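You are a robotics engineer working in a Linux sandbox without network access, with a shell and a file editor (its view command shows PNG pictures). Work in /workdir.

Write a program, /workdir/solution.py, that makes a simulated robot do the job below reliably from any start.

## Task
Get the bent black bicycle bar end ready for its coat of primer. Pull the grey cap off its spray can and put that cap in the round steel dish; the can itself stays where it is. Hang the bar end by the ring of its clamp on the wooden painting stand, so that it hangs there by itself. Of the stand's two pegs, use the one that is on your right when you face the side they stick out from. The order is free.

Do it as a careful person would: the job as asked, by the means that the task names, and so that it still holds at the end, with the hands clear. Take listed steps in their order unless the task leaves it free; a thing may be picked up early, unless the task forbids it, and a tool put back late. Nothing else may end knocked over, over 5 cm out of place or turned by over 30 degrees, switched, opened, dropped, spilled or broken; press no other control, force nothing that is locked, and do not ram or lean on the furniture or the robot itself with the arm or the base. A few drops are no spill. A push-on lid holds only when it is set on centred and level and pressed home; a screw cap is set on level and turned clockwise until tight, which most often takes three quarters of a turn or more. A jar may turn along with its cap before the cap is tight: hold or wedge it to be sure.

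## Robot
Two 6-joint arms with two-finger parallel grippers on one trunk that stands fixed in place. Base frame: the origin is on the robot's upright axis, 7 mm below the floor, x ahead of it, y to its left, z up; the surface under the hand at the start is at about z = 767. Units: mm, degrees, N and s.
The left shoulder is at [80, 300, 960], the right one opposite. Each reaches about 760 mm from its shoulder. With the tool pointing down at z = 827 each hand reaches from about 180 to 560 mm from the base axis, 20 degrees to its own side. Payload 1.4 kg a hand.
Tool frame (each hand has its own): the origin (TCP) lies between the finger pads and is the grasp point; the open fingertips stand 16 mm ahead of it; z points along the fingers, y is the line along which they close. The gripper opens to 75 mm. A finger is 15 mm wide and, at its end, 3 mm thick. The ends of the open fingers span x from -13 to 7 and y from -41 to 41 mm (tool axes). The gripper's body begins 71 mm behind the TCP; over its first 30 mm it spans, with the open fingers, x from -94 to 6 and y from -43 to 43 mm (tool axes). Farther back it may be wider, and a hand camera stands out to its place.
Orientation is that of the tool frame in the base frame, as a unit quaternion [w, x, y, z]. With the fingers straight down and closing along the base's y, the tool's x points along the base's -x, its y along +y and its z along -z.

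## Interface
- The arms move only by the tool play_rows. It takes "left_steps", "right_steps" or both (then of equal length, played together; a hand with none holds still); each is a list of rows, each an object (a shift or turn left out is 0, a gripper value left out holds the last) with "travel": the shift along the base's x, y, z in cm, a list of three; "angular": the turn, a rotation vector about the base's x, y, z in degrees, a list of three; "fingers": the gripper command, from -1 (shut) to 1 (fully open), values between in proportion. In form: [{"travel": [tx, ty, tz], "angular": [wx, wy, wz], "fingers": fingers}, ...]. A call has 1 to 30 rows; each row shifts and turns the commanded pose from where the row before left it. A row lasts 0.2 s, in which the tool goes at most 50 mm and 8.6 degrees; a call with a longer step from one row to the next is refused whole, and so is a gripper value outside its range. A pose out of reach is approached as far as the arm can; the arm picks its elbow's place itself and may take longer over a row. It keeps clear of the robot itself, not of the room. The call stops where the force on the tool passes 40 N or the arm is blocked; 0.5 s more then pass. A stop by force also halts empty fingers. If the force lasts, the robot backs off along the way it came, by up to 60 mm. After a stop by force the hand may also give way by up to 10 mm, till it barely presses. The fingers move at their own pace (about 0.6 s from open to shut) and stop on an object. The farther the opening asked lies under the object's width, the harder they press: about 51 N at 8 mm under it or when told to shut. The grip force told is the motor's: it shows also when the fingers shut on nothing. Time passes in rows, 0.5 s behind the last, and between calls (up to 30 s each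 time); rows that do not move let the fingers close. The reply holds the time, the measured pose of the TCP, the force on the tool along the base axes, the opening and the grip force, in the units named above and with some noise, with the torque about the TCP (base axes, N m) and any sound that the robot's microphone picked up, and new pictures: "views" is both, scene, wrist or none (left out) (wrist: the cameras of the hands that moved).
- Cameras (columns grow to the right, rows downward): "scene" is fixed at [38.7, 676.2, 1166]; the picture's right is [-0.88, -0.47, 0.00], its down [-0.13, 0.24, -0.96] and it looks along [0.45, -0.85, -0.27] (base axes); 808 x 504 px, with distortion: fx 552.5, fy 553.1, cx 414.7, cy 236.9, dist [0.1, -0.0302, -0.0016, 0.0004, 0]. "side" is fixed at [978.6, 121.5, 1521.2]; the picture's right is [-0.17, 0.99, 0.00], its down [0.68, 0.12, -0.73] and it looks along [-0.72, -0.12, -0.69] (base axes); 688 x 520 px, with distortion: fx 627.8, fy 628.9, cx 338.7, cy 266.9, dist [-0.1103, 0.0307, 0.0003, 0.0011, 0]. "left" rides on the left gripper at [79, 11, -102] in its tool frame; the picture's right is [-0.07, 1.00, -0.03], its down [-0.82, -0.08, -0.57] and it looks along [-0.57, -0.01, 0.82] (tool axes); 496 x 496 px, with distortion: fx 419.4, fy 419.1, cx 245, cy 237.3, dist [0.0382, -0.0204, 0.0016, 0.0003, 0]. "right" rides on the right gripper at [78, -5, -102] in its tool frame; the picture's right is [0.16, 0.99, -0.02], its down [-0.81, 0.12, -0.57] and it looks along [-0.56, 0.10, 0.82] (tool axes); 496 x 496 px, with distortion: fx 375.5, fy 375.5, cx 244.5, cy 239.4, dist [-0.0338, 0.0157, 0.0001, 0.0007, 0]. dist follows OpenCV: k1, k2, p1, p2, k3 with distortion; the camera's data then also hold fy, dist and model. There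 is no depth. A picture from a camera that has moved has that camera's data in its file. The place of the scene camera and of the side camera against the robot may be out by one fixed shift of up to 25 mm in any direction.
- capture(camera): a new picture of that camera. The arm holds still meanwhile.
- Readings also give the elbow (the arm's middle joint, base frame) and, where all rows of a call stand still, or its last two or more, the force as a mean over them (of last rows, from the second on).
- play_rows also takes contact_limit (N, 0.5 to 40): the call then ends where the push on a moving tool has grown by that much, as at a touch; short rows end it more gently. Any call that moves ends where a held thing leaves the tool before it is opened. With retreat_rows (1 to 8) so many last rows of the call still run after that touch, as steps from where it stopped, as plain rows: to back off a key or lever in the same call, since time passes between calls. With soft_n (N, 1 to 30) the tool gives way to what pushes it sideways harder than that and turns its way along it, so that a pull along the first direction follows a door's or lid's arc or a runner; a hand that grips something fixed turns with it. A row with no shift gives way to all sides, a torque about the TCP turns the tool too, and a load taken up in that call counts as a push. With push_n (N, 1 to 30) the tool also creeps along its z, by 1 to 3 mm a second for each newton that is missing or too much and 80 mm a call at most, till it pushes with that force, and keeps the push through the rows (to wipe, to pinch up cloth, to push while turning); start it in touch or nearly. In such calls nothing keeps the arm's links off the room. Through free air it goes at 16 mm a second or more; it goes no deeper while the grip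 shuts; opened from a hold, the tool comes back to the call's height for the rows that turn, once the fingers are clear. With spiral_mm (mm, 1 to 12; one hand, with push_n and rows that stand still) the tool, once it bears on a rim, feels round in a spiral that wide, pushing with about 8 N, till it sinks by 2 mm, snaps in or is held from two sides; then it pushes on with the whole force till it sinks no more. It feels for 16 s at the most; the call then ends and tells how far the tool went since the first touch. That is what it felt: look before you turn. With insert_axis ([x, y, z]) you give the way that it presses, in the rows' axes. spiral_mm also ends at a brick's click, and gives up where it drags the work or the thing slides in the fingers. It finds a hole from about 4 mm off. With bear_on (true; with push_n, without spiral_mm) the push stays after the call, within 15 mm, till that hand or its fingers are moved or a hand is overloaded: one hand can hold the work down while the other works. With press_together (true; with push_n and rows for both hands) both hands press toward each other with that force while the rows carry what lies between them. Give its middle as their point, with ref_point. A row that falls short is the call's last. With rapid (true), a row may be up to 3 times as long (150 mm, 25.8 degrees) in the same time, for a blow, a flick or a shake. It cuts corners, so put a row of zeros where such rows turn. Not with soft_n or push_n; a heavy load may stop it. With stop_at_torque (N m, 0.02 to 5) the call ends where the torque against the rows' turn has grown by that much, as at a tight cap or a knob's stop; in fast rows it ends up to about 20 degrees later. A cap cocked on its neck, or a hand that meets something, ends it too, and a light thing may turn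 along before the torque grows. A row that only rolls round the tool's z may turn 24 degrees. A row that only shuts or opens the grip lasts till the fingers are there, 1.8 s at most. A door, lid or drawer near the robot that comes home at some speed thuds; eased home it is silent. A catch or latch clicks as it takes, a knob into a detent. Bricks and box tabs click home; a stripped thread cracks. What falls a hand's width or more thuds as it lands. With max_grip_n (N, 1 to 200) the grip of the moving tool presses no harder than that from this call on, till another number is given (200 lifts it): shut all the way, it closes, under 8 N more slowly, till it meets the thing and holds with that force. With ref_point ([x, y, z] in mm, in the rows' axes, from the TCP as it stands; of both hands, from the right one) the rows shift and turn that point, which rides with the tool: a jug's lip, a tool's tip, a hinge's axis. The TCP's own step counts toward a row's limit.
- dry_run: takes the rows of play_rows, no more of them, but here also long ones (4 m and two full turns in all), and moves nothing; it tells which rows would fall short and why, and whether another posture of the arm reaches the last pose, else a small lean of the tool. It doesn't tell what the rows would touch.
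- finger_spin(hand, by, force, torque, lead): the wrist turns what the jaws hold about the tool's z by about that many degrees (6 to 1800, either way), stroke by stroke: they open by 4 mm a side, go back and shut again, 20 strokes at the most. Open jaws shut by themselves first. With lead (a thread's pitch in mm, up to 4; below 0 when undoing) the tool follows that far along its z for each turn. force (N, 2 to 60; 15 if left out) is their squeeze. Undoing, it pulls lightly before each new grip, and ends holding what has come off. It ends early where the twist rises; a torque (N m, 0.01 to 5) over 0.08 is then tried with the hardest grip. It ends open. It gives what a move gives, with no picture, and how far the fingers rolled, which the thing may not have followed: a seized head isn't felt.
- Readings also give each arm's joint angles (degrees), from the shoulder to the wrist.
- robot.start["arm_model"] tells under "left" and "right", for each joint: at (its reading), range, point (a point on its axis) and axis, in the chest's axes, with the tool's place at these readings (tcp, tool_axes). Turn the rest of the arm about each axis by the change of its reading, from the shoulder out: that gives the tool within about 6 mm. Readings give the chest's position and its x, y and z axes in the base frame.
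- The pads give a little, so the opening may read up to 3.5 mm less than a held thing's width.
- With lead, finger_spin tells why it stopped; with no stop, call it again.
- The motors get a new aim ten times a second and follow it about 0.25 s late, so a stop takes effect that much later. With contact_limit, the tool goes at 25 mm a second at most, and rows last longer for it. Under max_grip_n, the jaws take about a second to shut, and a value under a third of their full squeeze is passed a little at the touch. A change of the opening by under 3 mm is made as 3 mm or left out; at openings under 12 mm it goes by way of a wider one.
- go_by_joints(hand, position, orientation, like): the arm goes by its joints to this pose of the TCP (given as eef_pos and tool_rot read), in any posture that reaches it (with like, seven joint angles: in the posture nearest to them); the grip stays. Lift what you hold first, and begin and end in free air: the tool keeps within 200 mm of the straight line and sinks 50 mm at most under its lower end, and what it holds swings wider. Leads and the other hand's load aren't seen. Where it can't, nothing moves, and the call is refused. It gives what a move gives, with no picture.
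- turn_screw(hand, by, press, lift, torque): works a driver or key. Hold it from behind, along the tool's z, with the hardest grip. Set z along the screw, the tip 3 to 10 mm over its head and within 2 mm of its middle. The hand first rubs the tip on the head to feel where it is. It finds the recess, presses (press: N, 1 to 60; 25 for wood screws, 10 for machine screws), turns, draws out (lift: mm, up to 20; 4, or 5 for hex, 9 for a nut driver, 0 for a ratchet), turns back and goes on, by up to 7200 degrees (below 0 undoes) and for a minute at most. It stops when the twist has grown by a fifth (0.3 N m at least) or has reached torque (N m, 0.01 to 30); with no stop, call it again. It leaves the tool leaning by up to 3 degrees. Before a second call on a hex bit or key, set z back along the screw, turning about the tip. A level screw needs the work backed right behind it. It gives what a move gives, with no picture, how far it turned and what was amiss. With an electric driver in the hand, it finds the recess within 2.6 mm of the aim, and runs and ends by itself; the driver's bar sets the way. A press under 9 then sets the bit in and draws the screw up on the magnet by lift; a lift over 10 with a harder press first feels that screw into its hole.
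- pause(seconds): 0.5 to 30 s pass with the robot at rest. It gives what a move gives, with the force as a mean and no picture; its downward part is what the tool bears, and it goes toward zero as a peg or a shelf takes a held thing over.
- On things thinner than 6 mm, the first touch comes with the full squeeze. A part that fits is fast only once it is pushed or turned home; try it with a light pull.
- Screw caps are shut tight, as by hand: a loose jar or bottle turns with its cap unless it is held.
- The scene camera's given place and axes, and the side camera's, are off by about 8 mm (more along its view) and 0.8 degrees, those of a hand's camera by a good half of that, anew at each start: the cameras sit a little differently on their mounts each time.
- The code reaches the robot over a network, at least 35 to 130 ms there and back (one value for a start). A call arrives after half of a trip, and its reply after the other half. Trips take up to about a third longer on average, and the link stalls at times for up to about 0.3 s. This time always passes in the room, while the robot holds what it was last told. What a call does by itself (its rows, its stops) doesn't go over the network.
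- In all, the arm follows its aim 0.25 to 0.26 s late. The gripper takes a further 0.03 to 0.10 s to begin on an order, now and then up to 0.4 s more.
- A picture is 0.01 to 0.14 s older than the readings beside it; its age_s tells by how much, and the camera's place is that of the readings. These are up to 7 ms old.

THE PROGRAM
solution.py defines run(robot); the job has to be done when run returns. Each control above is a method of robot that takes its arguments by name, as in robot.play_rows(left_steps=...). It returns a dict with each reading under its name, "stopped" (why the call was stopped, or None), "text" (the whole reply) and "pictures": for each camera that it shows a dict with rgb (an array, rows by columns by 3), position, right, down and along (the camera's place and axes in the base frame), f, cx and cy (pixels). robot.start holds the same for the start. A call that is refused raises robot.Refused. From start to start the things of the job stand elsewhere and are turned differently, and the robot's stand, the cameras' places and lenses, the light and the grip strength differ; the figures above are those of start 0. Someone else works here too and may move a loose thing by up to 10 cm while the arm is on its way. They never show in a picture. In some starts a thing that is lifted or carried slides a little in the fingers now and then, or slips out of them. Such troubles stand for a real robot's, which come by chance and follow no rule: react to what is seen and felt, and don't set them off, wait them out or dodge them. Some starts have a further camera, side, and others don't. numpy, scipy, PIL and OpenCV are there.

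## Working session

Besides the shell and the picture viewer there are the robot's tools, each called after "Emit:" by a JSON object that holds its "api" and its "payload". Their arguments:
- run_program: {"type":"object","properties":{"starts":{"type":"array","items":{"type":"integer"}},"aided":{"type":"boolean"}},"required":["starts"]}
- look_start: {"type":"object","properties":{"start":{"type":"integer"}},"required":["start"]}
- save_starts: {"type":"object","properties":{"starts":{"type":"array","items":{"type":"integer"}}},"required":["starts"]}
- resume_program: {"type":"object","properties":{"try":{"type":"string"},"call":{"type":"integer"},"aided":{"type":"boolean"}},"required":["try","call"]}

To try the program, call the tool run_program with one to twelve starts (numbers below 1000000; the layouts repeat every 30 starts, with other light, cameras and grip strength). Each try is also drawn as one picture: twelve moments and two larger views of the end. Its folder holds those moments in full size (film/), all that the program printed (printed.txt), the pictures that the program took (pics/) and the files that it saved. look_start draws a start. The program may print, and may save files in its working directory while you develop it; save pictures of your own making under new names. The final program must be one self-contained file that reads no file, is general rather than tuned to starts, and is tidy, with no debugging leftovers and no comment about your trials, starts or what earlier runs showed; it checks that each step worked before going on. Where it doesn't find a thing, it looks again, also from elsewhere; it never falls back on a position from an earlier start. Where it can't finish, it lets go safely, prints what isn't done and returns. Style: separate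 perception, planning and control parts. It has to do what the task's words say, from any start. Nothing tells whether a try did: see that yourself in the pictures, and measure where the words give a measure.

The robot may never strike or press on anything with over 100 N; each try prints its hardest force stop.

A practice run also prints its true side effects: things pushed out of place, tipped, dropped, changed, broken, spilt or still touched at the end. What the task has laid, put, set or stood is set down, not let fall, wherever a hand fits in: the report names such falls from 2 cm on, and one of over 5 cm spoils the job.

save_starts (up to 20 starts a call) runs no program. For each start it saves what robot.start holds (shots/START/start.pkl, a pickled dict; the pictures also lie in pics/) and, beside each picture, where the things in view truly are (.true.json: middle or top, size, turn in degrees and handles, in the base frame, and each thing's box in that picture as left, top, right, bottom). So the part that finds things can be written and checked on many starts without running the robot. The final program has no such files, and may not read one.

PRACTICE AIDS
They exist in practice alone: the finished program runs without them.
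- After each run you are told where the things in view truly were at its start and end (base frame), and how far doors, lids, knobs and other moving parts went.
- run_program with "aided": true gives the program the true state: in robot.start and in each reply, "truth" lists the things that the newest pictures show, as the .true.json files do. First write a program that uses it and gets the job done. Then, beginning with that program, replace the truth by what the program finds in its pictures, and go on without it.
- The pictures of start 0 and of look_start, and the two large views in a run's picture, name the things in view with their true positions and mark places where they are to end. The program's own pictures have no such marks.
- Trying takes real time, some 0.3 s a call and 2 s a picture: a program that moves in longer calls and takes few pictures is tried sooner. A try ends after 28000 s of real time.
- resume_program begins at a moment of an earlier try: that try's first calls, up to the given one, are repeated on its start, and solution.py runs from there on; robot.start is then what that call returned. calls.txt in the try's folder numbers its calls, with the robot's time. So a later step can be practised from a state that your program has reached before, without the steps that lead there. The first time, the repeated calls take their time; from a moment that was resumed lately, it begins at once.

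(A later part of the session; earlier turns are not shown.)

```bash
cd /workdir && cat src/d_view.py src/e_scene.py
```

```text
from c_things import *

# ======================================================================================
# Perception: pictures, and the fitting of shapes to the edges in them.
# ======================================================================================


def sample(image, pixels):
    """The image's values at fractional pixels."""
    flat = np.asarray(pixels, np.float32).reshape(-1, pixels.shape[-2], 2)
    values = cv2.remap(image, flat, None, cv2.INTER_LINEAR, borderMode=cv2.BORDER_REPLICATE)
    return values.reshape(pixels.shape[:-1] + image.shape[2:])


class View:
    """A picture freed of distortion, with its camera's pose and its edges."""

    DIRECTIONS = 12
    HALF_EDGE = 0.015  # the relative change per pixel that counts as half an edge
    TONES = np.float32([[0.33, 0.34, 0.33], [0.7, 0.0, -0.7], [-0.4, 0.8, -0.4]])

    def __init__(self, picture, pose):
        self.pose, self.eye = pose, origin(pose)
        self.focal = np.array([picture["f"], picture.get("fy", picture["f"])], float)
        self.centre = np.array([picture["cx"], picture["cy"]], float)
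        lens = np.array([[self.focal[0], 0, self.centre[0]], [0, self.focal[1], self.centre[1]], Z])
        rgb = np.float32(picture["rgb"])
        self.size = np.array(rgb.shape[1::-1])
        source = cv2.initUndistortRectifyMap(lens, np.array(picture.get("dist", [0.0] * 5), float),
                                             None, lens, tuple(self.size), cv2.CV_32FC2)[0]
        self.rgb = cv2.remap(rgb, source, None, cv2.INTER_CUBIC, borderMode=cv2.BORDER_REPLICATE)
        self.clear = ((source > 2) & (source < self.size - 3)).all(axis=2)
        self.clear[[0, -1]] = self.clear[:, [0, -1]] = False
        smooth = cv2.GaussianBlur(self.rgb, None, 0.9)
        level = cv2.GaussianBlur(self.rgb, None, 5.0) + 12.0
        self.slopes = [(cv2.Scharr(smooth, cv2.CV_32F, *order) / 32 / level) @ self.TONES.T
                       for order in ((1, 0), (0, 1))]
        self.maps = {}
        self.screens, self.balls = [], np.empty((0, 4))  # what may stand in the way

    def pixels(self, local):
        """Where points that are given in the camera's frame show."""
        return local[..., :2] / np.maximum(local[..., 2:], 1e-3) * self.focal + self.centre

    def project(self, points):
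        return self.pixels(apply(inverse(self.pose), points))

    def cells(self, pixels):
        """The rows and the columns of the nearest pixels."""
        column, row = np.moveaxis(np.clip(pixels + 0.5, 0, self.size - 1).astype(int), -1, 0)
        return row, column

    def shows(self, pixels):
        return self.clear[self.cells(pixels)]

    def cover(self, corners, margin):
        """Marks what the convex body with these corners hides as not to be seen."""
        hull = cv2.convexHull(np.clip(self.project(corners), -1e4, 1e4).astype(np.int32))
        mask = cv2.fillConvexPoly(np.zeros(self.clear.shape, np.uint8), hull, 1)
        self.clear &= cv2.polylines(mask, [hull], True, 1, 2 * margin + 1) == 0
        self.maps = {}

    def outline(self, shape, pose, coarseness=1):
        """The shape's edge points in its own frame, their pixels and their normals in the picture."""
        points, tangents = shape.edges(apply(inverse(pose), self.eye), shape.spacing * coarseness)
        pixels = self.project(apply(pose, points))
        along = unit(self.project(apply(pose, points + tangents * 0.1)) - pixels)
        return points, pixels, along[:, ::-1] * [-1, 1]

    def sees(self, shape, points):
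        """Which points of a shape, given in the base frame, are in the picture and not screened."""
        hidden = [screen.hides(self.eye, points, 1.5) for screen in self.screens if screen.shape is not shape]
        return self.shows(self.project(points)) & ~np.any(hidden + [balls_hide(self.balls, self.eye, points)], axis=0)

    def direction_bins(self, normals):
        angles = np.arctan2(normals[:, 1], normals[:, 0])
        return np.rint(angles / np.pi * self.DIRECTIONS).astype(int) % self.DIRECTIONS

    def edge_map(self, slack):
        """For each direction and pixel: how surely (0 to 1) such an edge is within slack pixels."""
        if slack not in self.maps:
            across, down = self.slopes
            xx, xy, yy = (cv2.GaussianBlur((a * b).sum(axis=2), None, 1.2)
                          for a, b in ((across, across), (across, down), (down, down)))
            disc = cv2.getStructuringElement(cv2.MORPH_ELLIPSE, (2 * slack + 1,) * 2)
            layers = []
            for angle in np.arange(self.DIRECTIONS) * 180.0 / self.DIRECTIONS:
                cos, sin = np.float32(bearing(angle)[:2])
                square = cos * cos * xx + 2 * cos * sin * xy + sin * sin * yy
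                strength = np.sqrt(np.maximum(square - 4 * (xx + yy - square), 0)) * self.clear
                layer = cv2.dilate(strength / (strength + self.HALF_EDGE), disc)
                layers.append(cv2.GaussianBlur(layer, None, 0.3 + slack / 2))
            self.maps[slack] = np.array(layers)
        return self.maps[slack]

    def nearest_edges(self, pixels, normals, reach):
        """The offset along each normal to the likeliest edge, and that edge's sureness."""
        steps = np.arange(-2 * reach - 1, 2 * reach + 2) / 2
        lines = pixels[:, None] + steps[:, None] * normals[:, None]
        beside = (normals[:, ::-1] * [-1, 1])[:, None]
        across, down = (np.mean([sample(slope, lines + k * beside) for k in (-2, 0, 2)], axis=0)
                        for slope in self.slopes)
        cos, sin = normals[:, 0, None, None], normals[:, 1, None, None]
        strength = length(across * cos + down * sin)
        aligned = np.maximum(strength - 1.5 * length(down * cos - across * sin), 0)[:, 1:-1]
        before, here, after = strength[:, :-2], strength[:, 1:-1], strength[:, 2:]
        peaks = aligned * ((here >= before) & (here > after) & self.shows(lines[:, 1:-1]))
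        best = np.argmax(np.sqrt(peaks) * np.exp(-(steps[1:-1] / reach) ** 2), axis=1)
        before, here, after, peak = (a[np.arange(len(best)), best] for a in (before, here, after, peaks))
        fraction = np.clip((after - before) / np.maximum(2 * here - before - after, 1e-9), -1, 1)
        return steps[1:-1][best] + fraction / 4, peak / (peak + self.HALF_EDGE)


@dataclass(eq=False)
class Match:
    """A shape at a pose, and how well its edges agree with a picture."""
    view: View
    shape: Shape
    pose: np.ndarray
    support: float = 0.0  # 0 to 1: how surely its edges in view are met by edges in the picture
    seen: float = 0.0     # the share of its edges that is in view

    def __post_init__(self):
        points, pixels, normals = self.view.outline(self.shape, self.pose)
        seen = self.view.sees(self.shape, apply(self.pose, points))
        if seen.sum() >= 12:
            offsets, sureness = self.view.nearest_edges(pixels[seen], normals[seen], 3)
            self.support, self.seen = np.mean(sureness * np.exp(-(offsets / 2.5) ** 2)), seen.mean()

    @property
    def merit(self):
        return (self.support - 0.25) * np.sqrt(self.seen)

    @property
    def middle(self):
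        return apply(self.pose, self.shape.middle)


def fit_edges(sightings, count, reaches, first_poses):
    """Finds the unknowns, each of unit spread about zero, that lay shapes onto pictures' edges.

    sightings(unknowns) lists (view, shape, matrix from the shape's frame to the base frame).
    The edges are sought within the reaches (pixels) in turn, at first around first_poses.
    """
    unknowns, poses = np.zeros(count), first_poses
    for reach in reaches:
        targets, found = [], []
        for (view, shape, _), pose in zip(sightings(unknowns), poses):
            points, pixels, normals = view.outline(shape, pose)
            offsets, sureness = view.nearest_edges(pixels, normals, reach)
            keep = (sureness > 0.1) & view.sees(shape, apply(pose, points))
            targets.append((points[keep], normals[keep], ((pixels * normals).sum(axis=1) + offsets)[keep]))
            found.append([offsets[keep], sureness[keep]])
        gaps, sureness = np.hstack(found)

        def misfits(values):
            return np.concatenate([(view.project(apply(pose, points)) * normals).sum(axis=1) - levels
                                   for (view, _, pose), (points, normals, levels)
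                                   in zip(sightings(values), targets)] + [values])

        current = misfits(unknowns)
        slopes = np.array([misfits(unknowns + nudge) - current for nudge in np.eye(count) * 1e-3]).T / 1e-3
        step, weights = np.zeros(count), np.ones(len(current))
        for width in np.array([1.0, 1.0, 0.6, 0.4, 0.3, 0.3]) * reach:
            weights[:len(gaps)] = 0.4 * sureness / (1 + (gaps / width) ** 2) ** 2
            weighted = slopes.T * weights
            step = -np.linalg.solve(weighted @ slopes, weighted @ current)
            gaps = (current + slopes @ step)[:len(gaps)]
        unknowns = unknowns + step
        poses = [pose for _, _, pose in sightings(unknowns)]
    return unknowns


def edge_scores(view, shape, pose, shifts, slack):
    """How well the shape's outline meets the picture's edges after each of the shifts."""
    points, _, normals = view.outline(shape, pose, 2)
    cells = view.cells(view.project(apply(pose, points) + shifts[:, None]))
    sureness = view.edge_map(slack)[(view.direction_bins(normals), *cells)]
    return ((sureness - 0.35) * view.clear[cells]).mean(axis=1)


def grid(half, step, dimensions=2):
    """Shifts that fill a level square, or a cube."""
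    stations = spaced(2 * half, step)
    return np.array(list(itertools.product(stations, stations, stations if dimensions == 3 else [0.0])))


def refine(view, thing, spread, first_pose, frame=np.eye(4)):
    """Fits a thing whose pose within a frame is known to a spread (three shifts, three turns)."""
    def sightings(unknowns):
        return [(view, thing.shape, frame @ nudged(thing.pose, thing.shape.middle, unknowns * spread))]

    return Match(*sightings(fit_edges(sightings, 6, (9, 6, 4, 3), [first_pose]))[0])


def track(view, thing, spread, frame=np.eye(4)):
    """As refine, but first slides the outline over the picture to where it lies best."""
    pose, middle = frame @ thing.pose, apply(frame, thing.middle)
    steps = frame[:3, :3] * spread[:3]
    telling = np.linalg.svd((view.project(middle + steps.T) - view.project(middle)).T)[2]
    offsets = grid(2.5, 0.15)
    shifts = offsets @ telling @ steps.T
    scores = edge_scores(view, thing.shape, pose, shifts, 3) - 0.003 * length(offsets) ** 2
    return refine(view, thing, spread, shifted(pose, shifts[scores.argmax()]), frame)
from d_view import *

# ======================================================================================
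# Perception: finding the things and keeping track of them with the hands' cameras.
# ======================================================================================

NOMINAL_TABLE = 762.0
WORK_MIDDLE, WORK_HALF = np.array([480.0, 100.0]), 660.0
CAN_NAMES = ("grey can", "blue can", "red can")

# How far a pose may be out: three shifts and three turns.
UNCALIBRATED = np.array([20, 20, 15, 2.5, 2.5, 10])
ON_TABLE = np.array([7, 7, 2.5, 0.8, 0.8, 4])
IN_HAND = np.array([4, 2, 4, 2, 5, 2])
ELSEWHERE = np.array([6, 6, 6, 3, 3, 3])
CAMERA_PLAY = np.array([2, 2, 2, 0.5, 0.5, 0.5])


def camera_pose(picture):
    axes = np.column_stack([picture["right"], picture["down"], picture["along"]])
    return make_pose(picture["position"], Rotation.from_matrix(axes).as_matrix())


def calibrate_mount(pictures, mount):
    """The camera's true place on the hand, from where the open fingers show in its pictures."""
    views = [View(picture, mount) for picture in pictures]
    shifts = grid(12.75, 1.5, dimensions=3)
    scores = sum(edge_scores(view, OpenFingers, np.eye(4), shifts, 3) for view in views)

    def sightings(unknowns):
        pose = nudged(np.eye(4), OpenFingers.middle, unknowns * [4, 4, 4, 0.2, 0.2, 0.2])
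        return [(view, OpenFingers, pose) for view in views]

    unknowns = fit_edges(sightings, 6, (8, 5, 3, 2), [make_pose(shifts[scores.argmax()])] * len(views))
    return inverse(sightings(unknowns)[0][2]) @ mount


class HandView(View):
    """A hand camera's picture, without the parts that the hand itself takes up."""

    def __init__(self, picture, limb, tool, width):
        super().__init__(picture, tool @ limb.mount)
        self.limb, self.tool = limb, tool
        for corners in (*both_fingers(np.vstack([FINGER_OUTLINE, FINGER_ROOT]), width),
                        list(itertools.product((-90, 8), (-95, 95), (-63, -85))),
                        list(itertools.product((0, 8), (-95, 95), (-63, -110)))):
            self.cover(apply(tool, corners), 4)

    def table_colours(self):
        cells = self.cells(self.project(grid(160, 8) * [1, 2.5, 1] + [500, 0, NOMINAL_TABLE]))
        return self.rgb[cells][self.clear[cells]]

    @cached_property
    def tones(self):
        """Each pixel's brightness and warmth (red against blue), both relative to the table's."""
        relative = (np.maximum(cv2.GaussianBlur(self.rgb, None, 1.5), 0) + 3) / (self.limb.table_colour + 3)
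        return relative.mean(axis=2), np.log(relative[..., 0] / relative[..., 2])

    def moved(self, tool):
        """The matrix that brings things to where they seem to be if the tool is truly at this pose."""
        return self.tool @ inverse(tool)


def ramp(values, low, high):
    return np.clip((values - low) / (high - low), 0, 1)


@dataclass
class Kind:
    """What a search needs to know of a thing."""
    shape: Shape
    attitudes: list      # the ways in which it can rest at the origin of a level top
    patches: np.ndarray  # points at which it shows its paint
    paint: callable      # (brightness, warmth) -> 0 to 1
    support: float       # the least support and
    seen: float          # the least share in view at which it counts as found

    def painted(self, view, paint, points):
        cells = view.cells(view.project(points))
        shown = view.clear[cells]
        return (paint[cells] * shown).sum(axis=-1) / np.maximum(shown.sum(axis=-1), 0.4 * len(self.patches))

    def accepts(self, match):
        paint = self.painted(match.view, self.paint(*match.view.tones), apply(match.pose, self.patches))
        return match.support > self.support and match.seen > self.seen and paint > 0.5


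def turned_round(poses, step, span=360):
    return [upright((0, 0, 0), yaw) @ pose for pose in poses for yaw in range(0, span, step)]


def lying_bar(roll):
    axes = rotation(Y * 2) @ rotation(X * roll)
    return make_pose(Z * 16.5 - axes @ BAR.middle * [1, 1, 0], axes)


KINDS = {
    "can": Kind(CAN, [np.eye(4)], np.linspace(Z * 55, Z * 95, 6),
                lambda bright, warm: ramp(bright, 0.3, 0.6) * ramp(abs(warm), 0.6, 0.35), 0.48, 0.35),
    "dish": Kind(dish_shape(73), [np.eye(4)], grid(45, 30) + Z * 41,
                 lambda bright, warm: ramp(bright, 0.2, 0.4) * ramp(abs(warm), 0.6, 0.35), 0.5, 0.55),
    "stand": Kind(STAND, turned_round([np.eye(4)], 6),
                  np.vstack([grid(150, 75) * [1, 0.5, 1] + Z * 15, grid(130, 87)[:, [0, 2, 1]] + [0, 54, 150]]),
                  lambda bright, warm: ramp(warm, 0.0, 0.3), 0.42, 0.3),
    "bar end": Kind(BAR, turned_round([lying_bar(0), lying_bar(180)], 9), BAR.balls[2:, :3],
                    lambda bright, warm: ramp(bright, 0.7, 0.4), 0.55, 0.45),
    "cap": Kind(CAP, [make_pose(Z * CAP_HALF)] + turned_round([make_pose(Z * CAP_RADIUS, rotation(X * 90))], 12, 180),
                grid(18, 18, dimensions=3),
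                lambda bright, warm: ramp(bright, 0.15, 0.35) * ramp(abs(warm + 0.2), 0.55, 0.3), 0.45, 0.5),
}


def search(view, kind, centre, half, spread, count=5):
    """The matches of a kind of thing that rests within a level square, the best first."""
    paint = kind.paint(*view.tones)
    cell = max(30.0, 0.3 * np.ptp(kind.patches, axis=0).max())
    waist = apply(kind.attitudes[0], kind.patches[0]) * Z
    hits = []
    for spot in centre + grid(half, 2 * cell):
        shifts = grid(cell * 1.1, np.clip(length(spot - view.eye) / 65, cell / 7, cell / 4))
        cells = view.cells(view.project(spot + waist + shifts))
        if spot[0] < 80 or length(spot - view.eye) > 900 or (paint[cells] * view.clear[cells]).mean() < 0.1:
            continue
        for pose in (shifted(attitude, spot) for attitude in kind.attitudes):
            painted = kind.painted(view, paint, apply(pose, kind.patches) + shifts[:, None])
            likely = painted > 0.6
            if likely.any():
                scores = edge_scores(view, kind.shape, pose, shifts[likely], 4) * painted[likely]
                hits.append((scores.max(), shifted(pose, shifts[likely][scores.argmax()])))
    hits.sort(key=lambda hit: -hit[0])
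    matches = [refine(view, Thing(kind.shape, pose), spread, pose) for score, pose in hits[:count] if score > 0.05]
    return sorted(filter(kind.accepts, matches), key=lambda match: -match.merit)


def can_name(match):
    """Tells the cans apart by the colour of their cap and shoulder."""
    cells = match.view.cells(match.view.project(apply(match.pose, grid(18, 9, dimensions=3) + Z * 180)))
    shown = match.view.clear[cells]
    if shown.sum() < 8:
        return None
    warmth = np.median(match.view.tones[1][cells][shown])
    return "red can" if warmth > 0.45 else "blue can" if warmth < -0.7 else "grey can"


class Scene:
    """The table's height and the things on it by name, as last seen."""

    def __init__(self):
        self.table, self.things = NOMINAL_TABLE, {}

    def kind(self, name):
        kind = KINDS["can" if name in CAN_NAMES else name]
        return replace(kind, shape=self.things[name].shape) if name in self.things else kind

    def find_all(self, view, findings):
        """The matches, by name, in a picture from a hand that is not calibrated yet.
        What the earlier findings show beyond doubt is sought near that place alone."""
        found = {}
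        for name in ("can", "dish", "stand", "bar end"):
            sure = [earlier[name].middle for earlier in findings if name in earlier and earlier[name].merit > 0.38]
            centre, half = (sure[0], 80) if sure else (WORK_MIDDLE, WORK_HALF)
            for match in search(view, KINDS[name], np.r_[centre[:2], self.table], half, UNCALIBRATED, 7):
                if abs(match.pose[2, 3] - self.table) < 60:
                    found.setdefault(can_name(match) if name == "can" else name, match)
        return {name: match for name, match in found.items() if name}

    def update(self, view, name, within=0.0):
        """Looks for a thing where it was last seen, then within a distance. Tells if it is found."""
        thing, kind = self.things[name], self.kind(name)
        matches = list(filter(kind.accepts, [track(view, thing, ON_TABLE)]))
        if within and not (matches and matches[0].support > 0.62):
            matches += search(view, kind, np.r_[thing.middle[:2], self.table], within, ON_TABLE)
        matches = [match for match in matches if thing.shape is not CAN or can_name(match) in (name, None)]
        if matches:
            thing.pose = max(matches, key=lambda match: match.merit).pose
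        return bool(matches)

    def calibrate(self, findings):
        """Places the things, the table and each hand's true frame so that all pictures agree."""
        groups = {}
        for name in dict.fromkeys(name for found in findings for name in found):
            matches = sorted((found[name] for found in findings if name in found), key=lambda match: -match.merit)
            groups[name] = max(([other for other in matches if agree(match, other)] for match in matches),
                               key=lambda group: sum(match.merit ** 2 for match in group))
        pairs = [(name, match) for name, group in groups.items() for match in group]
        views = list(dict.fromkeys(match.view for _, match in pairs))
        limbs = list(dict.fromkeys(view.limb for view in views))
        slots = {key: slice(2 + 6 * k, 8 + 6 * k) for k, key in enumerate([*groups, *views, *limbs])}
        resting = {name: self.levelled(name, group[0]) for name, group in groups.items()}

        def bias(limb, unknowns):
            return nudged(np.eye(4), np.zeros(3), unknowns[slots[limb]] * [2, 2, 2, 1.2, 1.2, 3])

        def placed(name, unknowns):
            values = unknowns[slots[name]] * [30, 30, 0, 0, 0, 10]
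            return shifted(nudged(resting[name], groups[name][0].shape.middle, values), Z * 10 * unknowns[0])

        def sightings(unknowns):
            sized = {"dish": np.diag([1 + 0.06 * unknowns[1]] * 3 + [1])}
            poses = {name: placed(name, unknowns) @ sized.get(name, np.eye(4)) for name in groups}
            moves = {view: view.moved(nudged(view.tool @ bias(view.limb, unknowns), np.zeros(3),
                                             unknowns[slots[view]] * CAMERA_PLAY)) for view in views}
            return [(match.view, match.shape, moves[match.view] @ poses[name]) for name, match in pairs]

        best = fit_edges(sightings, 2 + 6 * len(slots), (8, 5, 3, 3), [match.pose for _, match in pairs])
        self.table += 10 * best[0]
        for limb in limbs:
            limb.bias = limb.bias @ bias(limb, best)
        for name, group in groups.items():
            shape = dish_shape(73 * (1 + 0.06 * best[1])) if name == "dish" else group[0].shape
            self.things[name] = Thing(shape, placed(name, best))

    def levelled(self, name, thing):
        """The thing's pose as it must be if it rests squarely on the table."""
        attitude = lying_bar(0 if thing.pose[2, 2] > 0 else 180) if name == "bar end" else np.eye(4)
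        pose = upright(Z * self.table, heading(thing.pose[:, 0])) @ attitude
        return shifted(pose, (thing.middle - apply(pose, thing.shape.middle)) * [1, 1, 0])


def agree(match, other):
    """Whether two matches can be of the same thing."""
    return (length(match.middle - other.middle) < 70
            and length(difference(match.pose, other.pose)[1]) < 25)


def track_load(view, limb):
    """Follows the held thing in the hand's own picture and tells how far it has slid."""
    match = track(view, limb.load, IN_HAND, view.tool)
    if match.support < 0.35:
        return 0.0
    before, limb.load.pose = limb.load.pose, inverse(view.tool) @ match.pose
    return length(origin(before) - origin(limb.load.pose))


def relate_ring_to_peg(own_view, other_views, load, stand):
    """Corrects the held bar end's pose and the stand's, as they are for the hand that holds it,
    with that hand's picture and the other hand's. Tells how many of the latter showed both."""
    held = Thing(BAR, own_view.tool @ load.pose)
    matches = [Match(own_view, BAR, held.pose), track(own_view, stand, ELSEWHERE * [1, 1, 1, 0.3, 0.3, 0.3])]
    matches = [match for match in matches if match.support > 0.4]
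    witnesses = []
    for view in other_views:
        pair = [track(view, held, ELSEWHERE), track(view, stand, ELSEWHERE * [1, 1, 1, 0.3, 0.3, 0.3])]
        if min(match.support for match in pair) > 0.35:
            matches += pair
            witnesses.append(view)
    if not witnesses:
        return 0

    def corrected(unknowns):
        return (nudged(load.pose, BAR.middle, unknowns[:6] * IN_HAND),
                nudged(stand.pose, origin(RIGHT_PEG), unknowns[6:12] * [4, 4, 4, 1, 1, 1]))

    def sightings(unknowns):
        in_hand, standing = corrected(unknowns)
        poses = {BAR: own_view.tool @ in_hand, STAND: standing}
        moves = {view: view.moved(nudged(view.tool, np.zeros(3), play * 2 * CAMERA_PLAY))
                 for view, play in zip(witnesses, unknowns[12:].reshape(-1, 6))}
        return [(match.view, match.shape, moves.get(match.view, np.eye(4)) @ poses[match.shape])
                for match in matches]

    load.pose, stand.pose = corrected(
        fit_edges(sightings, 12 + 6 * len(witnesses), (5, 4, 3, 3), [match.pose for match in matches]))
    return len(witnesses)
```

```bash
cd /workdir && cat src/f_planning.py src/g_control.py
```

```text
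from e_scene import *

# ======================================================================================
# Planning: free space, routes, and the choice of grips and viewpoints.
# ======================================================================================

BAR_OPENING = 52.0    # the fingers' opening round the bar end's tube
RING_BEFORE = -42.0   # the ring's middle along the peg, from its tip, before it is threaded on


class Space:
    """The room in which one arm may move. Fingers and load may touch the table and the target."""

    def __init__(self, scene, limb, other=None, target=None, width=FULLY_OPEN, load=None):
        self.limb, self.table, self.target = limb, scene.table, target
        self.width, self.load = width, load
        self.things = list(scene.things.values()) + [Thing(TRUNK, np.eye(4))]
        self.other = other  # the other arm's balls

    def gaps(self, angles):
        tips, hand, upper_arm = self.limb.balls(angles, self.width, self.load)
        whole = np.vstack([tips, hand])
        above = hand if self.target else whole
        gaps = [thing.gap(hand if thing is self.target else whole) for thing in self.things]
        gaps += [(above[:, 2] - above[:, 3]).min() - self.table,
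                 gap_between(whole[:len(tips) + len(HAND_BALLS)], upper_arm)]
        if self.other is not None:
            gaps.append(gap_between(np.vstack([whole, upper_arm]), self.other))
        return np.array(gaps)

    def risk(self, *poses):
        """Near 0 where the poses leave ample room and reach, near 1 where tight, else infinite."""
        worst = 0.0
        for pose in poses:
            angles = self.limb.angles_for(pose)
            reserve = self.limb.reserve(angles)
            if reserve < 2.0:
                return np.inf
            gaps = self.gaps(angles)
            if gaps.min() < 2.0:
                return np.inf
            worst = max(worst, np.exp(-gaps / 12).sum() + np.exp(-reserve / 6))
        return worst

    def route(self, goal):
        """Joint angles that lead from where the arm is to the goal pose, or None."""
        ends = [self.limb.angles, self.limb.angles_for(goal)]
        if self.limb.reserve(ends[1]) < 0:
            return None
        end_gaps = [self.gaps(end) for end in ends]
        if end_gaps[1].min() < 0:
            return None
        usual = np.full(len(end_gaps[0]), 35.0)
        usual[len(self.things)] = 70.0  # over the small things that lie on the table

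        def is_free(angles):
            allowed = np.min([usual] + [gaps - 3 + 1.2 * max(length(angles - end) - 4, 0)
                                        for end, gaps in zip(ends, end_gaps)], axis=0)
            return self.limb.reserve(angles) > -1 and (self.gaps(angles) > allowed).all()

        return find_route(*ends, is_free)


def steps_between(start, end, step):
    return np.linspace(start, end, int(np.abs(end - start).max() / step) + 2)[1:]


def find_route(start, goal, is_free, rounds=1500):
    """Grows a random tree from either end till they meet, then cuts the corners."""
    def joins(first, second):
        return all(map(is_free, steps_between(first, second, 2.5)))

    random = np.random.default_rng(0)
    trees = [[[start]], [[goal]]]
    way = [start, goal] if joins(start, goal) else None
    for turn in range(rounds):
        if way:
            break
        own, other = trees[turn % 2], trees[1 - turn % 2]
        aim = start + random.uniform() * (goal - start) + random.normal(0, [20, 30, 30, 30, 20, 20])
        branch = min(own, key=lambda nodes: length(nodes[-1] - aim))
        node = branch[-1] + unit(aim - branch[-1]) * random.uniform(5, 25)
        if joins(branch[-1], node):
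            own.append(branch + [node])
            nearest = min(other, key=lambda nodes: length(nodes[-1] - node))
            if joins(node, nearest[-1]):
                way = (own[-1] + nearest[::-1])[::-1 if turn % 2 else 1]
    if not way:
        return None
    for _ in range(2):
        nodes = [way[0]] + [node for pair in zip(way, way[1:]) for node in steps_between(*pair, 8.0)]
        way, at = [nodes[-1]], len(nodes) - 1
        while at:
            at = next(k for k in range(at) if k == at - 1 or joins(nodes[at], nodes[k]))
            way.append(nodes[at])
    return way[1:]


def cheapest(options):
    """The plan of the (cost, plan) pair that costs least, or None if none is feasible."""
    cost, plan = min(options, key=lambda option: option[0], default=(np.inf, None))
    return plan if cost < np.inf else None


def outward(limb, point):
    return heading(point - limb.base)


@dataclass
class Grip:
    """A tool pose in a thing's frame, and the shift in that frame from which it is approached."""
    pose: np.ndarray
    approach: np.ndarray

    def on(self, thing, away=0.0):
        return thing.pose @ shifted(self.pose, self.approach * away)


def can_holds(scene, limb, can):
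    """Nearly level grips round the can's body, with their costs."""
    space = Space(scene, limb, target=can)
    for turn, (tilt, height), rise in itertools.product(
            range(-60, 61, 15), ((78, 107), (84, 119), (90, 131)), (0, 50)):
        azimuth = outward(limb, can.middle) + turn - heading(can.pose[:, 0])
        grip = Grip(make_pose(Z * height, tool_axes(azimuth, tilt)), Z * rise - 62 * bearing(azimuth))
        yield space.risk(grip.on(can, 1), grip.on(can)) + abs(turn) / 400 + rise / 500, grip


def cap_grips(scene, limb, can):
    """Grips from above on the cap, with their costs."""
    space = Space(scene, limb, target=can)
    for turn, tilt in itertools.product(range(-60, 61, 15), (15, 25, 35, 45)):
        azimuth = outward(limb, can.middle) + turn - heading(can.pose[:, 0])
        grip = Grip(make_pose(Z * (CAP_SEAT + 6), tool_axes(azimuth, tilt)), Z * 55)
        yield space.risk(grip.on(can, 1), grip.on(can)) + abs(turn) / 400 + tilt / 300, grip


def dish_places(scene, limb, dish, load, axes):
    """Tool poses, turned about the vertical from these axes, that stand the held cap in the dish."""
    space = Space(scene, limb, target=dish, load=load)
    standing = abs((axes @ load.pose[:3, 2])[2])
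    middle = apply(dish.pose, Z * (DISH_FLOOR + CAP_HALF * standing + CAP_RADIUS * np.sqrt(1.0001 - standing ** 2)))
    for turn in range(-90, 91, 15):
        turned = rotation(Z * (outward(limb, middle) + turn + 90 - heading(axes[:, 1]))) @ axes
        pose = make_pose(middle - turned @ origin(load.pose), turned)
        yield space.risk(shifted(pose, Z * 80), pose) + abs(turn) / 500, pose


def plan_uncapping(scene, limbs, can, dish):
    """Which arm holds the can and how, and which takes the cap and how."""
    def with_bulk(limb, options, stages):
        return [(cost, grip, np.vstack([part for away in stages for part in limb.balls(
            limb.angles_for(grip.on(can, away)), FULLY_OPEN if len(stages) > 1 else 65.0)]))
                for cost, grip in options if cost < np.inf]

    def placing_cost(limb, grip):
        load = Thing(CAP, inverse(grip.pose) @ make_pose(Z * CAP_SEAT))
        return min(cost for cost, _ in dish_places(scene, limb, dish, load, grip.on(can)[:3, :3]))

    plans = []
    for holder, taker in itertools.permutations(limbs):
        takes = [(cost + placing_cost(taker, grip), grip)
                 for cost, grip in cap_grips(scene, taker, can) if cost < np.inf]
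        for (hold_cost, hold, hold_bulk), (take_cost, take, take_bulk) in itertools.product(
                with_bulk(holder, can_holds(scene, holder, can), [0]), with_bulk(taker, takes, [0, 0.4])):
            gap = gap_between(hold_bulk, take_bulk)
            if gap > 2:
                plans.append((hold_cost + take_cost + 2 * np.exp(-gap / 10), (holder, hold, taker, take)))
    return cheapest(plans)


@dataclass
class Hanging:
    """How the bar end goes on the right peg, with its bend pointing away from the board."""
    threading: float     # its swing out of the plumb while the ring is threaded on
    parting: float       # its swing when it is let go
    twist: float         # its turn about the tube, within the ring's play
    depth: float         # how far from the peg's tip the ring's middle is left
    leaving: np.ndarray  # the shift in the tool frame by which the open hand leaves

    def tool(self, stand, load, depth, swing=None):
        return ring_on_peg(stand, depth, self.threading if swing is None else swing, self.twist) @ inverse(load.pose)

    def tools(self, stand, load):
        """The tool's poses from before the peg to clear of the bar end."""
        parting = self.tool(stand, load, self.depth, self.parting)
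        return [*(self.tool(stand, load, depth) for depth in (RING_BEFORE, 0, self.depth)),
                self.tool(stand, load, self.depth, (self.threading + self.parting) / 2),
                parting, parting @ make_pose(self.leaving)]


def ring_on_peg(stand, depth, swing, twist=0.0):
    """The bar end's pose with its ring round the right peg's axis."""
    return stand.pose @ RIGHT_PEG @ make_pose(Y * depth, rotation(Y * (90 - swing)) @ rotation(X * twist))


def plan_hanging(scene, limb, stand, load, limit=np.inf):
    """The cost and the plan for hanging the bar end as it lies in the hand, if under the limit."""
    loaded, emptied = (Space(scene, limb, target=stand, width=BAR_OPENING, load=held) for held in (load, None))

    @cache
    def risk(depth, swing, twist, shift=None):
        tool = ring_on_peg(stand, depth, swing, twist) @ inverse(load.pose)
        return emptied.risk(tool @ make_pose(shift)) if shift else loaded.risk(tool)

    best = np.inf, None
    for twist, depth, parting in itertools.product((0, -8, 8), (45, 60, 32), range(0, 61, 10)):
        drawback = abs(twist) / 60 + max(45 - depth, 0) / 90 + (parting / 70) ** 2
        turning = 0.0
        for swing in range(parting, 101, 10):
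            allowed = min(limit, best[0]) - drawback - (swing - parting) / 400
            turning = max(turning, risk(depth, swing, twist)) if allowed > 0 else np.inf
            if turning >= allowed:
                break
            entry = max(risk(at, swing, twist) for at in (RING_BEFORE, -15, 15, depth))
            leaving, shift = min((risk(depth, parting, twist, shift), shift)
                                 for shift in ((0, 0, -45), (30, 0, -38), (-25, 0, -42)))
            total = max(entry, turning, leaving) + entry / 2
            if total < allowed:
                best = (total + drawback + (swing - parting) / 400,
                        Hanging(swing, parting, twist, depth, np.array(shift)))
    return best


def bar_grips(bar):
    """Grips from above across the tube of the lying bar end, with what speaks against each."""
    face = rotation(X * (0 if bar.pose[2, 2] > 0 else 180))
    table = apply(bar.pose, BAR_LINE)[:, 2].min() - TUBE_RADIUS - 0.5
    fingers = np.vstack(both_fingers(FINGER_OUTLINE, 2 * TUBE_RADIUS))
    sites = [(BAR_CORNER + 50 * bearing(-BAR_BEND), -bearing(-BAR_BEND)), (X * 74, -X), (X * 48, -X)]
    for sense, lean, (site, ringward), tilt in itertools.product(
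            (1, -1), (0, -16, 16), sites, (14, 28, 0, 40, -12, -25)):
        axes = rotation(ringward * lean) @ face @ tool_axes(heading(face @ ringward * sense), tilt)
        lowest = apply(bar.pose @ make_pose(site, axes), fingers)[:, 2].min() - table
        yield (abs(tilt - 10) / 300 + abs(lean) / 100 + (sense < 0) * 0.3,
               Grip(make_pose(site + face @ Z * max(4.0, -lowest), axes), face @ Z * 70))


def resting_places(scene, bar):
    """The bar end as it could lie on free parts of the table among the known things."""
    others = [thing for thing in scene.things.values() if thing is not bar]
    known = np.float32([thing.middle for thing in others] + list(apply(bar.pose, BAR_LINE)))[:, :2]
    hull = cv2.convexHull(known.copy())
    for x, y in itertools.product(*map(np.arange, known.min(axis=0) - 35, known.max(axis=0), (35, 35))):
        for turn in range(-120, 121, 30):
            pose = nudged(bar.pose, BAR.middle, np.r_[[x, y] - bar.middle[:2], 0, Z * turn])
            balls = moved_balls(pose, BAR.balls)
            if (cv2.pointPolygonTest(hull, (float(x), float(y)), True) > -50
                    and all(cv2.pointPolygonTest(hull, tuple(ball[:2]), True) > -110 for ball in balls)
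                    and all(thing.gap(balls) > 25 for thing in others)):
                yield Thing(BAR, pose)


def plan_bar(scene, limbs, bar, stand, detour_cost):
    """The arm and the grip for the bar end and, if it is better first laid down elsewhere
    to be taken anew, that place."""
    def picking_risk(limb, grip, place):
        space = Space(scene, limb, target=bar, width=BAR_OPENING)
        return space.risk(grip.on(place), grip.on(place, 1))

    def hanging_cost(limb, grip, limit):
        return plan_hanging(scene, limb, stand, Thing(BAR, inverse(grip.pose)), limit)[0]

    options = [(drawback, picking_risk(limb, grip, bar), limb, grip)
               for (drawback, grip), limb in itertools.product(bar_grips(bar), limbs)]
    starts = sorted((option for option in options if option[1] < np.inf), key=lambda option: sum(option[:2]))
    least, plan = 10.0, None
    for drawback, risk, limb, grip in starts:
        cost = drawback + risk + hanging_cost(limb, grip, least - drawback - risk)
        if cost < least:
            least, plan = cost, (limb, grip, None)
    finishes = [(detour_cost + drawback + hanging_cost(limb, grip, least - detour_cost - drawback), limb, grip)
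                for drawback, _, limb, grip in options]
    finishes = sorted((finish for finish in finishes if finish[0] < least), key=lambda finish: finish[0])
    for place in resting_places(scene, bar) if finishes else ():
        finish = min((cost + picking_risk(limb, grip, place) for cost, limb, grip in finishes[:30]
                      if cost < least), default=np.inf)
        for drawback, risk, limb, grip in starts[:12] if finish < least else ():
            cost = finish + (drawback + risk + picking_risk(limb, grip, place)) / 2
            if cost < least:
                least, plan = cost, (limb, grip, place)
    return plan


@dataclass
class Viewpoint:
    cost: float
    pose: np.ndarray
    sight: np.ndarray  # from the camera to what it looks at


def viewpoints(scene, limb, other, points, distance, screens):
    """Tool poses from which the hand's camera sees the points below its fingers, the best first."""
    space, target, found = Space(scene, limb, other), np.mean(points, axis=0), []
    for turn, tilt, remove in itertools.product(range(-75, 76, 15), range(-15, 91, 12), (0.85, 1, 1.2, 1.5)):
        axes = tool_axes(outward(limb, target) + turn, tilt)
        sight = axes @ rotation(-Y * 22) @ Z * distance * remove
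        pose = make_pose(target - sight - axes @ origin(limb.mount), axes)
        risk = space.risk(pose)
        if risk < 0.5 and space.gaps(limb.angles_for(pose))[len(space.things)] > 80:
            found.append(Viewpoint(3 * risk + abs(remove - 1) + abs(turn) / 250
                                   + 3 * np.mean(screens(target - sight, points)), pose, sight))
    return sorted(found, key=lambda viewpoint: viewpoint.cost)


def plan_inspection(scene, limb, other, thing):
    """Tool poses from which to look at a thing, the best first."""
    def screens(eye, points):
        return np.any([screen.hides(eye, points) for screen in scene.things.values() if screen is not thing]
                      + [balls_hide(other, eye, points)], axis=0)

    points = apply(thing.pose, [origin(solid.pose) for solid in thing.shape.solids])
    found = viewpoints(scene, limb, other, points, 480 if thing.shape is STAND else 380, screens)
    for viewpoint in found:
        viewpoint.cost += abs(unit(viewpoint.sight)[2] + 0.75)
    return sorted(found, key=lambda viewpoint: viewpoint.cost)


def plan_watching(scene, limb, holder, stand, hanging):
    """Two tool poses from which the free hand sees, from different sides, the ring and the peg."""
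    poses = hanging.tools(stand, holder.load)
    hand = np.vstack(holder.balls(holder.angles_for(poses[0]), holder.width)) + [0, 0, 0, 4]
    peg = stand.pose @ RIGHT_PEG

    def screens(eye, points):
        return np.any([thing.hides(eye, points, -7) for thing in scene.things.values()]
                      + [balls_hide(hand, eye, points)], axis=0)

    def doubt(*pair):
        sights = [viewpoint.sight @ peg[:3, :3] for viewpoint in pair]
        knowledge = sum((np.eye(3) - 0.98 * np.outer(unit(sight), unit(sight))) * (240 / length(sight)) ** 2
                        for sight in sights)
        return np.sqrt(np.diag(np.linalg.inv(knowledge)) @ [1, 0.2, 1])

    points = apply(peg, np.outer([RING_BEFORE - 10, RING_BEFORE + 10, -15, 0, 20], Y))
    found = viewpoints(scene, limb, holder.bulk(*poses), points, 240, screens)
    return cheapest((first.cost + 1.2 * second.cost + 0.7 * doubt(first, second), (first.pose, second.pose))
                    for second, first in itertools.combinations(found[:70], 2))
from f_planning import *

# ======================================================================================
# Control: moving the soft arms by their readings.
# ======================================================================================


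class Setback(Exception):
    """A step has not worked out."""


class Arm(Limb):
    """Drives one arm. Its joints are springs with friction, so they are aimed past their goal."""

    SLACK = np.array([0.22, 0.6, 0.55, 0.42, 0.35, 0.35])  # degrees by which a joint trails
    STIFFNESS = np.radians([80, 80, 80, 10, 10, 10])       # N m per degree
    MOST_ROWS = 28

    def __init__(self, robot, hand):
        super().__init__(robot.start["arm_model"][hand], np.array(robot.start["chest position"]))
        self.robot, self.hand, self.partner = robot, hand, None
        self.read(robot.start)
        self.mount = inverse(self.pose) @ camera_pose(robot.start["pictures"][hand])
        self.aim = self.angles     # the joint angles that the motors were last told
        self.sag = np.zeros(6)     # what is added to them against the weight
        self.trend = np.zeros(6)   # the way, -1 to 1, in which each joint was last going

    def read(self, reply):
        axes = Rotation.from_quat(np.roll(reply[f"{self.hand}_tool_rot"], -1)).as_matrix()
        self.angles = self.solve(make_pose(reply[f"{self.hand}_eef_pos"], axes))
        if self.angles is None:
            self.angles = np.array(reply[f"{self.hand}_joint angles"])[self.JOINTS]
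        self.width = reply[f"{self.hand}_gripper_width"]

    def rows(self, aims):
        poses = [self.forward(aim)[2] for aim in [self.aim, *aims]]
        return [{"travel": (shift / 10).tolist(), "angular": turn.tolist()}
                for shift, turn in map(difference, poses, poses[1:])]

    def play(self, aims, partner_aims=None, fingers=None, **options):
        """Makes one call, with a row for each aim, and checks that it ran to its end."""
        moves = {self: aims} if partner_aims is None else {self: aims, self.partner: partner_aims}
        steps = {f"{arm.hand}_steps": arm.rows(way) for arm, way in moves.items()}
        if fingers is not None:
            steps[f"{self.hand}_steps"][0]["fingers"] = fingers
        try:
            reply = self.robot.play_rows(**steps, **options)
        except self.robot.Refused as refusal:
            raise Setback(f"a move of the {self.hand} arm was refused: {refusal}") from refusal
        self.read(reply)
        self.partner.read(reply)
        trouble = reply["stopped"] or next((key for key in reply if "out of reach" in key), None)
        for arm, way in moves.items():
            passed = np.vstack([np.linspace(*pair, 20) for pair in zip([arm.aim, *way], way)])
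            arm.aim = passed[length(passed - arm.angles).argmin() if trouble else -1]
        if self.load and self.width < 12:
            raise Setback(f"the {self.hand} hand lost what it held")
        if trouble:
            raise Setback(f"the {self.hand} arm did not finish a move: {trouble}")
        return reply

    def glide(self, way, pace):
        """Goes through these joint angles at up to pace mm a row, easing in and out."""
        nodes = np.vstack([self.angles] + [steps_between(*pair, 1.5) for pair in zip([self.angles, *way], way)])
        poses = [self.forward(node)[2] for node in nodes]
        efforts = [max(length(shift) / pace, length(turn) / min(pace / 4, 5.5), np.abs(change).max() / 6, 1e-6)
                   for (shift, turn), change in zip(map(difference, poses, poses[1:]), np.diff(nodes, axis=0))]
        marks = np.r_[0, np.cumsum(efforts)]
        count = int(marks[-1] + min(marks[-1], 2)) + 2
        speeds = np.minimum(np.minimum(np.arange(count), np.arange(count)[::-1]) + 1, 3)
        aims, before = [], self.angles
        for mark in np.cumsum(speeds) / speeds.sum() * marks[-1]:
            angles = np.array([np.interp(mark, marks, joint) for joint in nodes.T])
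            self.trend = np.clip(self.trend + (angles - before) / 0.15, -1, 1)
            aims.append(np.clip(angles + self.sag + self.SLACK * self.trend, *(self.limits + [0.5, -0.5]).T))
            before = angles
        aims = list(steps_between(self.aim, aims[0], 2.0)) + aims[1:] + aims[-1:]
        for first in range(0, len(aims), self.MOST_ROWS):
            self.play(aims[first:first + self.MOST_ROWS])
        self.sag = np.clip(self.sag + 0.7 * (way[-1] - self.angles), -1.5, 1.5)

    def move(self, *poses, pace=12.0):
        """Takes the tool through the poses along straight lines."""
        way = [self.angles_for(pose) for pair in zip([self.pose, *poses], poses)
               for pose in interpolate(*pair, 8.0, 3.0)]
        if min(map(self.reserve, way)) < min(0.0, self.reserve(self.angles) - 1):
            raise Setback(f"a pose is out of the {self.hand} arm's reach")
        self.glide(way, pace)

    def miss(self, pose, point=np.zeros(3)):
        """How a point of the tool frame lies from where it would be at the pose."""
        return apply(self.pose, point) - apply(pose, point)

    def settle(self, pose, point=np.zeros(3), tolerance=1.3):
        """Moves to the pose and corrects till a point of the tool frame is in its place."""
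        for _ in range(6):
            self.move(pose, pace=8.0)
            if not tolerance < length(self.miss(pose, point)) < 15:
                break
        if length(self.miss(pose, point)) > 6:
            raise Setback(f"something holds the {self.hand} hand back")

    def set_down(self, pose):
        """Lowers the load to the pose and on till it is felt to rest. Tells whether it does."""
        self.settle(shifted(pose, Z * 12), tolerance=2.5)
        sag = self.sag
        for depth in (5, 10, 15):
            self.move(shifted(pose, -Z * depth), pace=3.0)
            self.sag = sag
            if self.miss(pose)[2] + depth > 3.5:
                self.trend = np.zeros(6)
                self.glide([self.angles], 3.0)
                return True
        return False

    def straining(self, force, angles):
        """The aim at which the arm, held at these angles, exerts a force at the TCP."""
        return angles + self.sag + self.torques(angles, force) / self.STIFFNESS

    def open(self, width=FULLY_OPEN):
        self.load = None
        if abs(self.width - width) > 3:
            self.play([self.aim] * 4, fingers=2 * width / FULLY_OPEN - 1)

    def close(self, force, width):
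        """Shuts the fingers and tells whether they hold something of about that width."""
        self.play([self.aim] * 7, fingers=-1, max_grip_n=force)
        return -6 < self.width - width < 5

    def picture(self):
        return self.robot.capture(camera=self.hand)["pictures"][self.hand]
```

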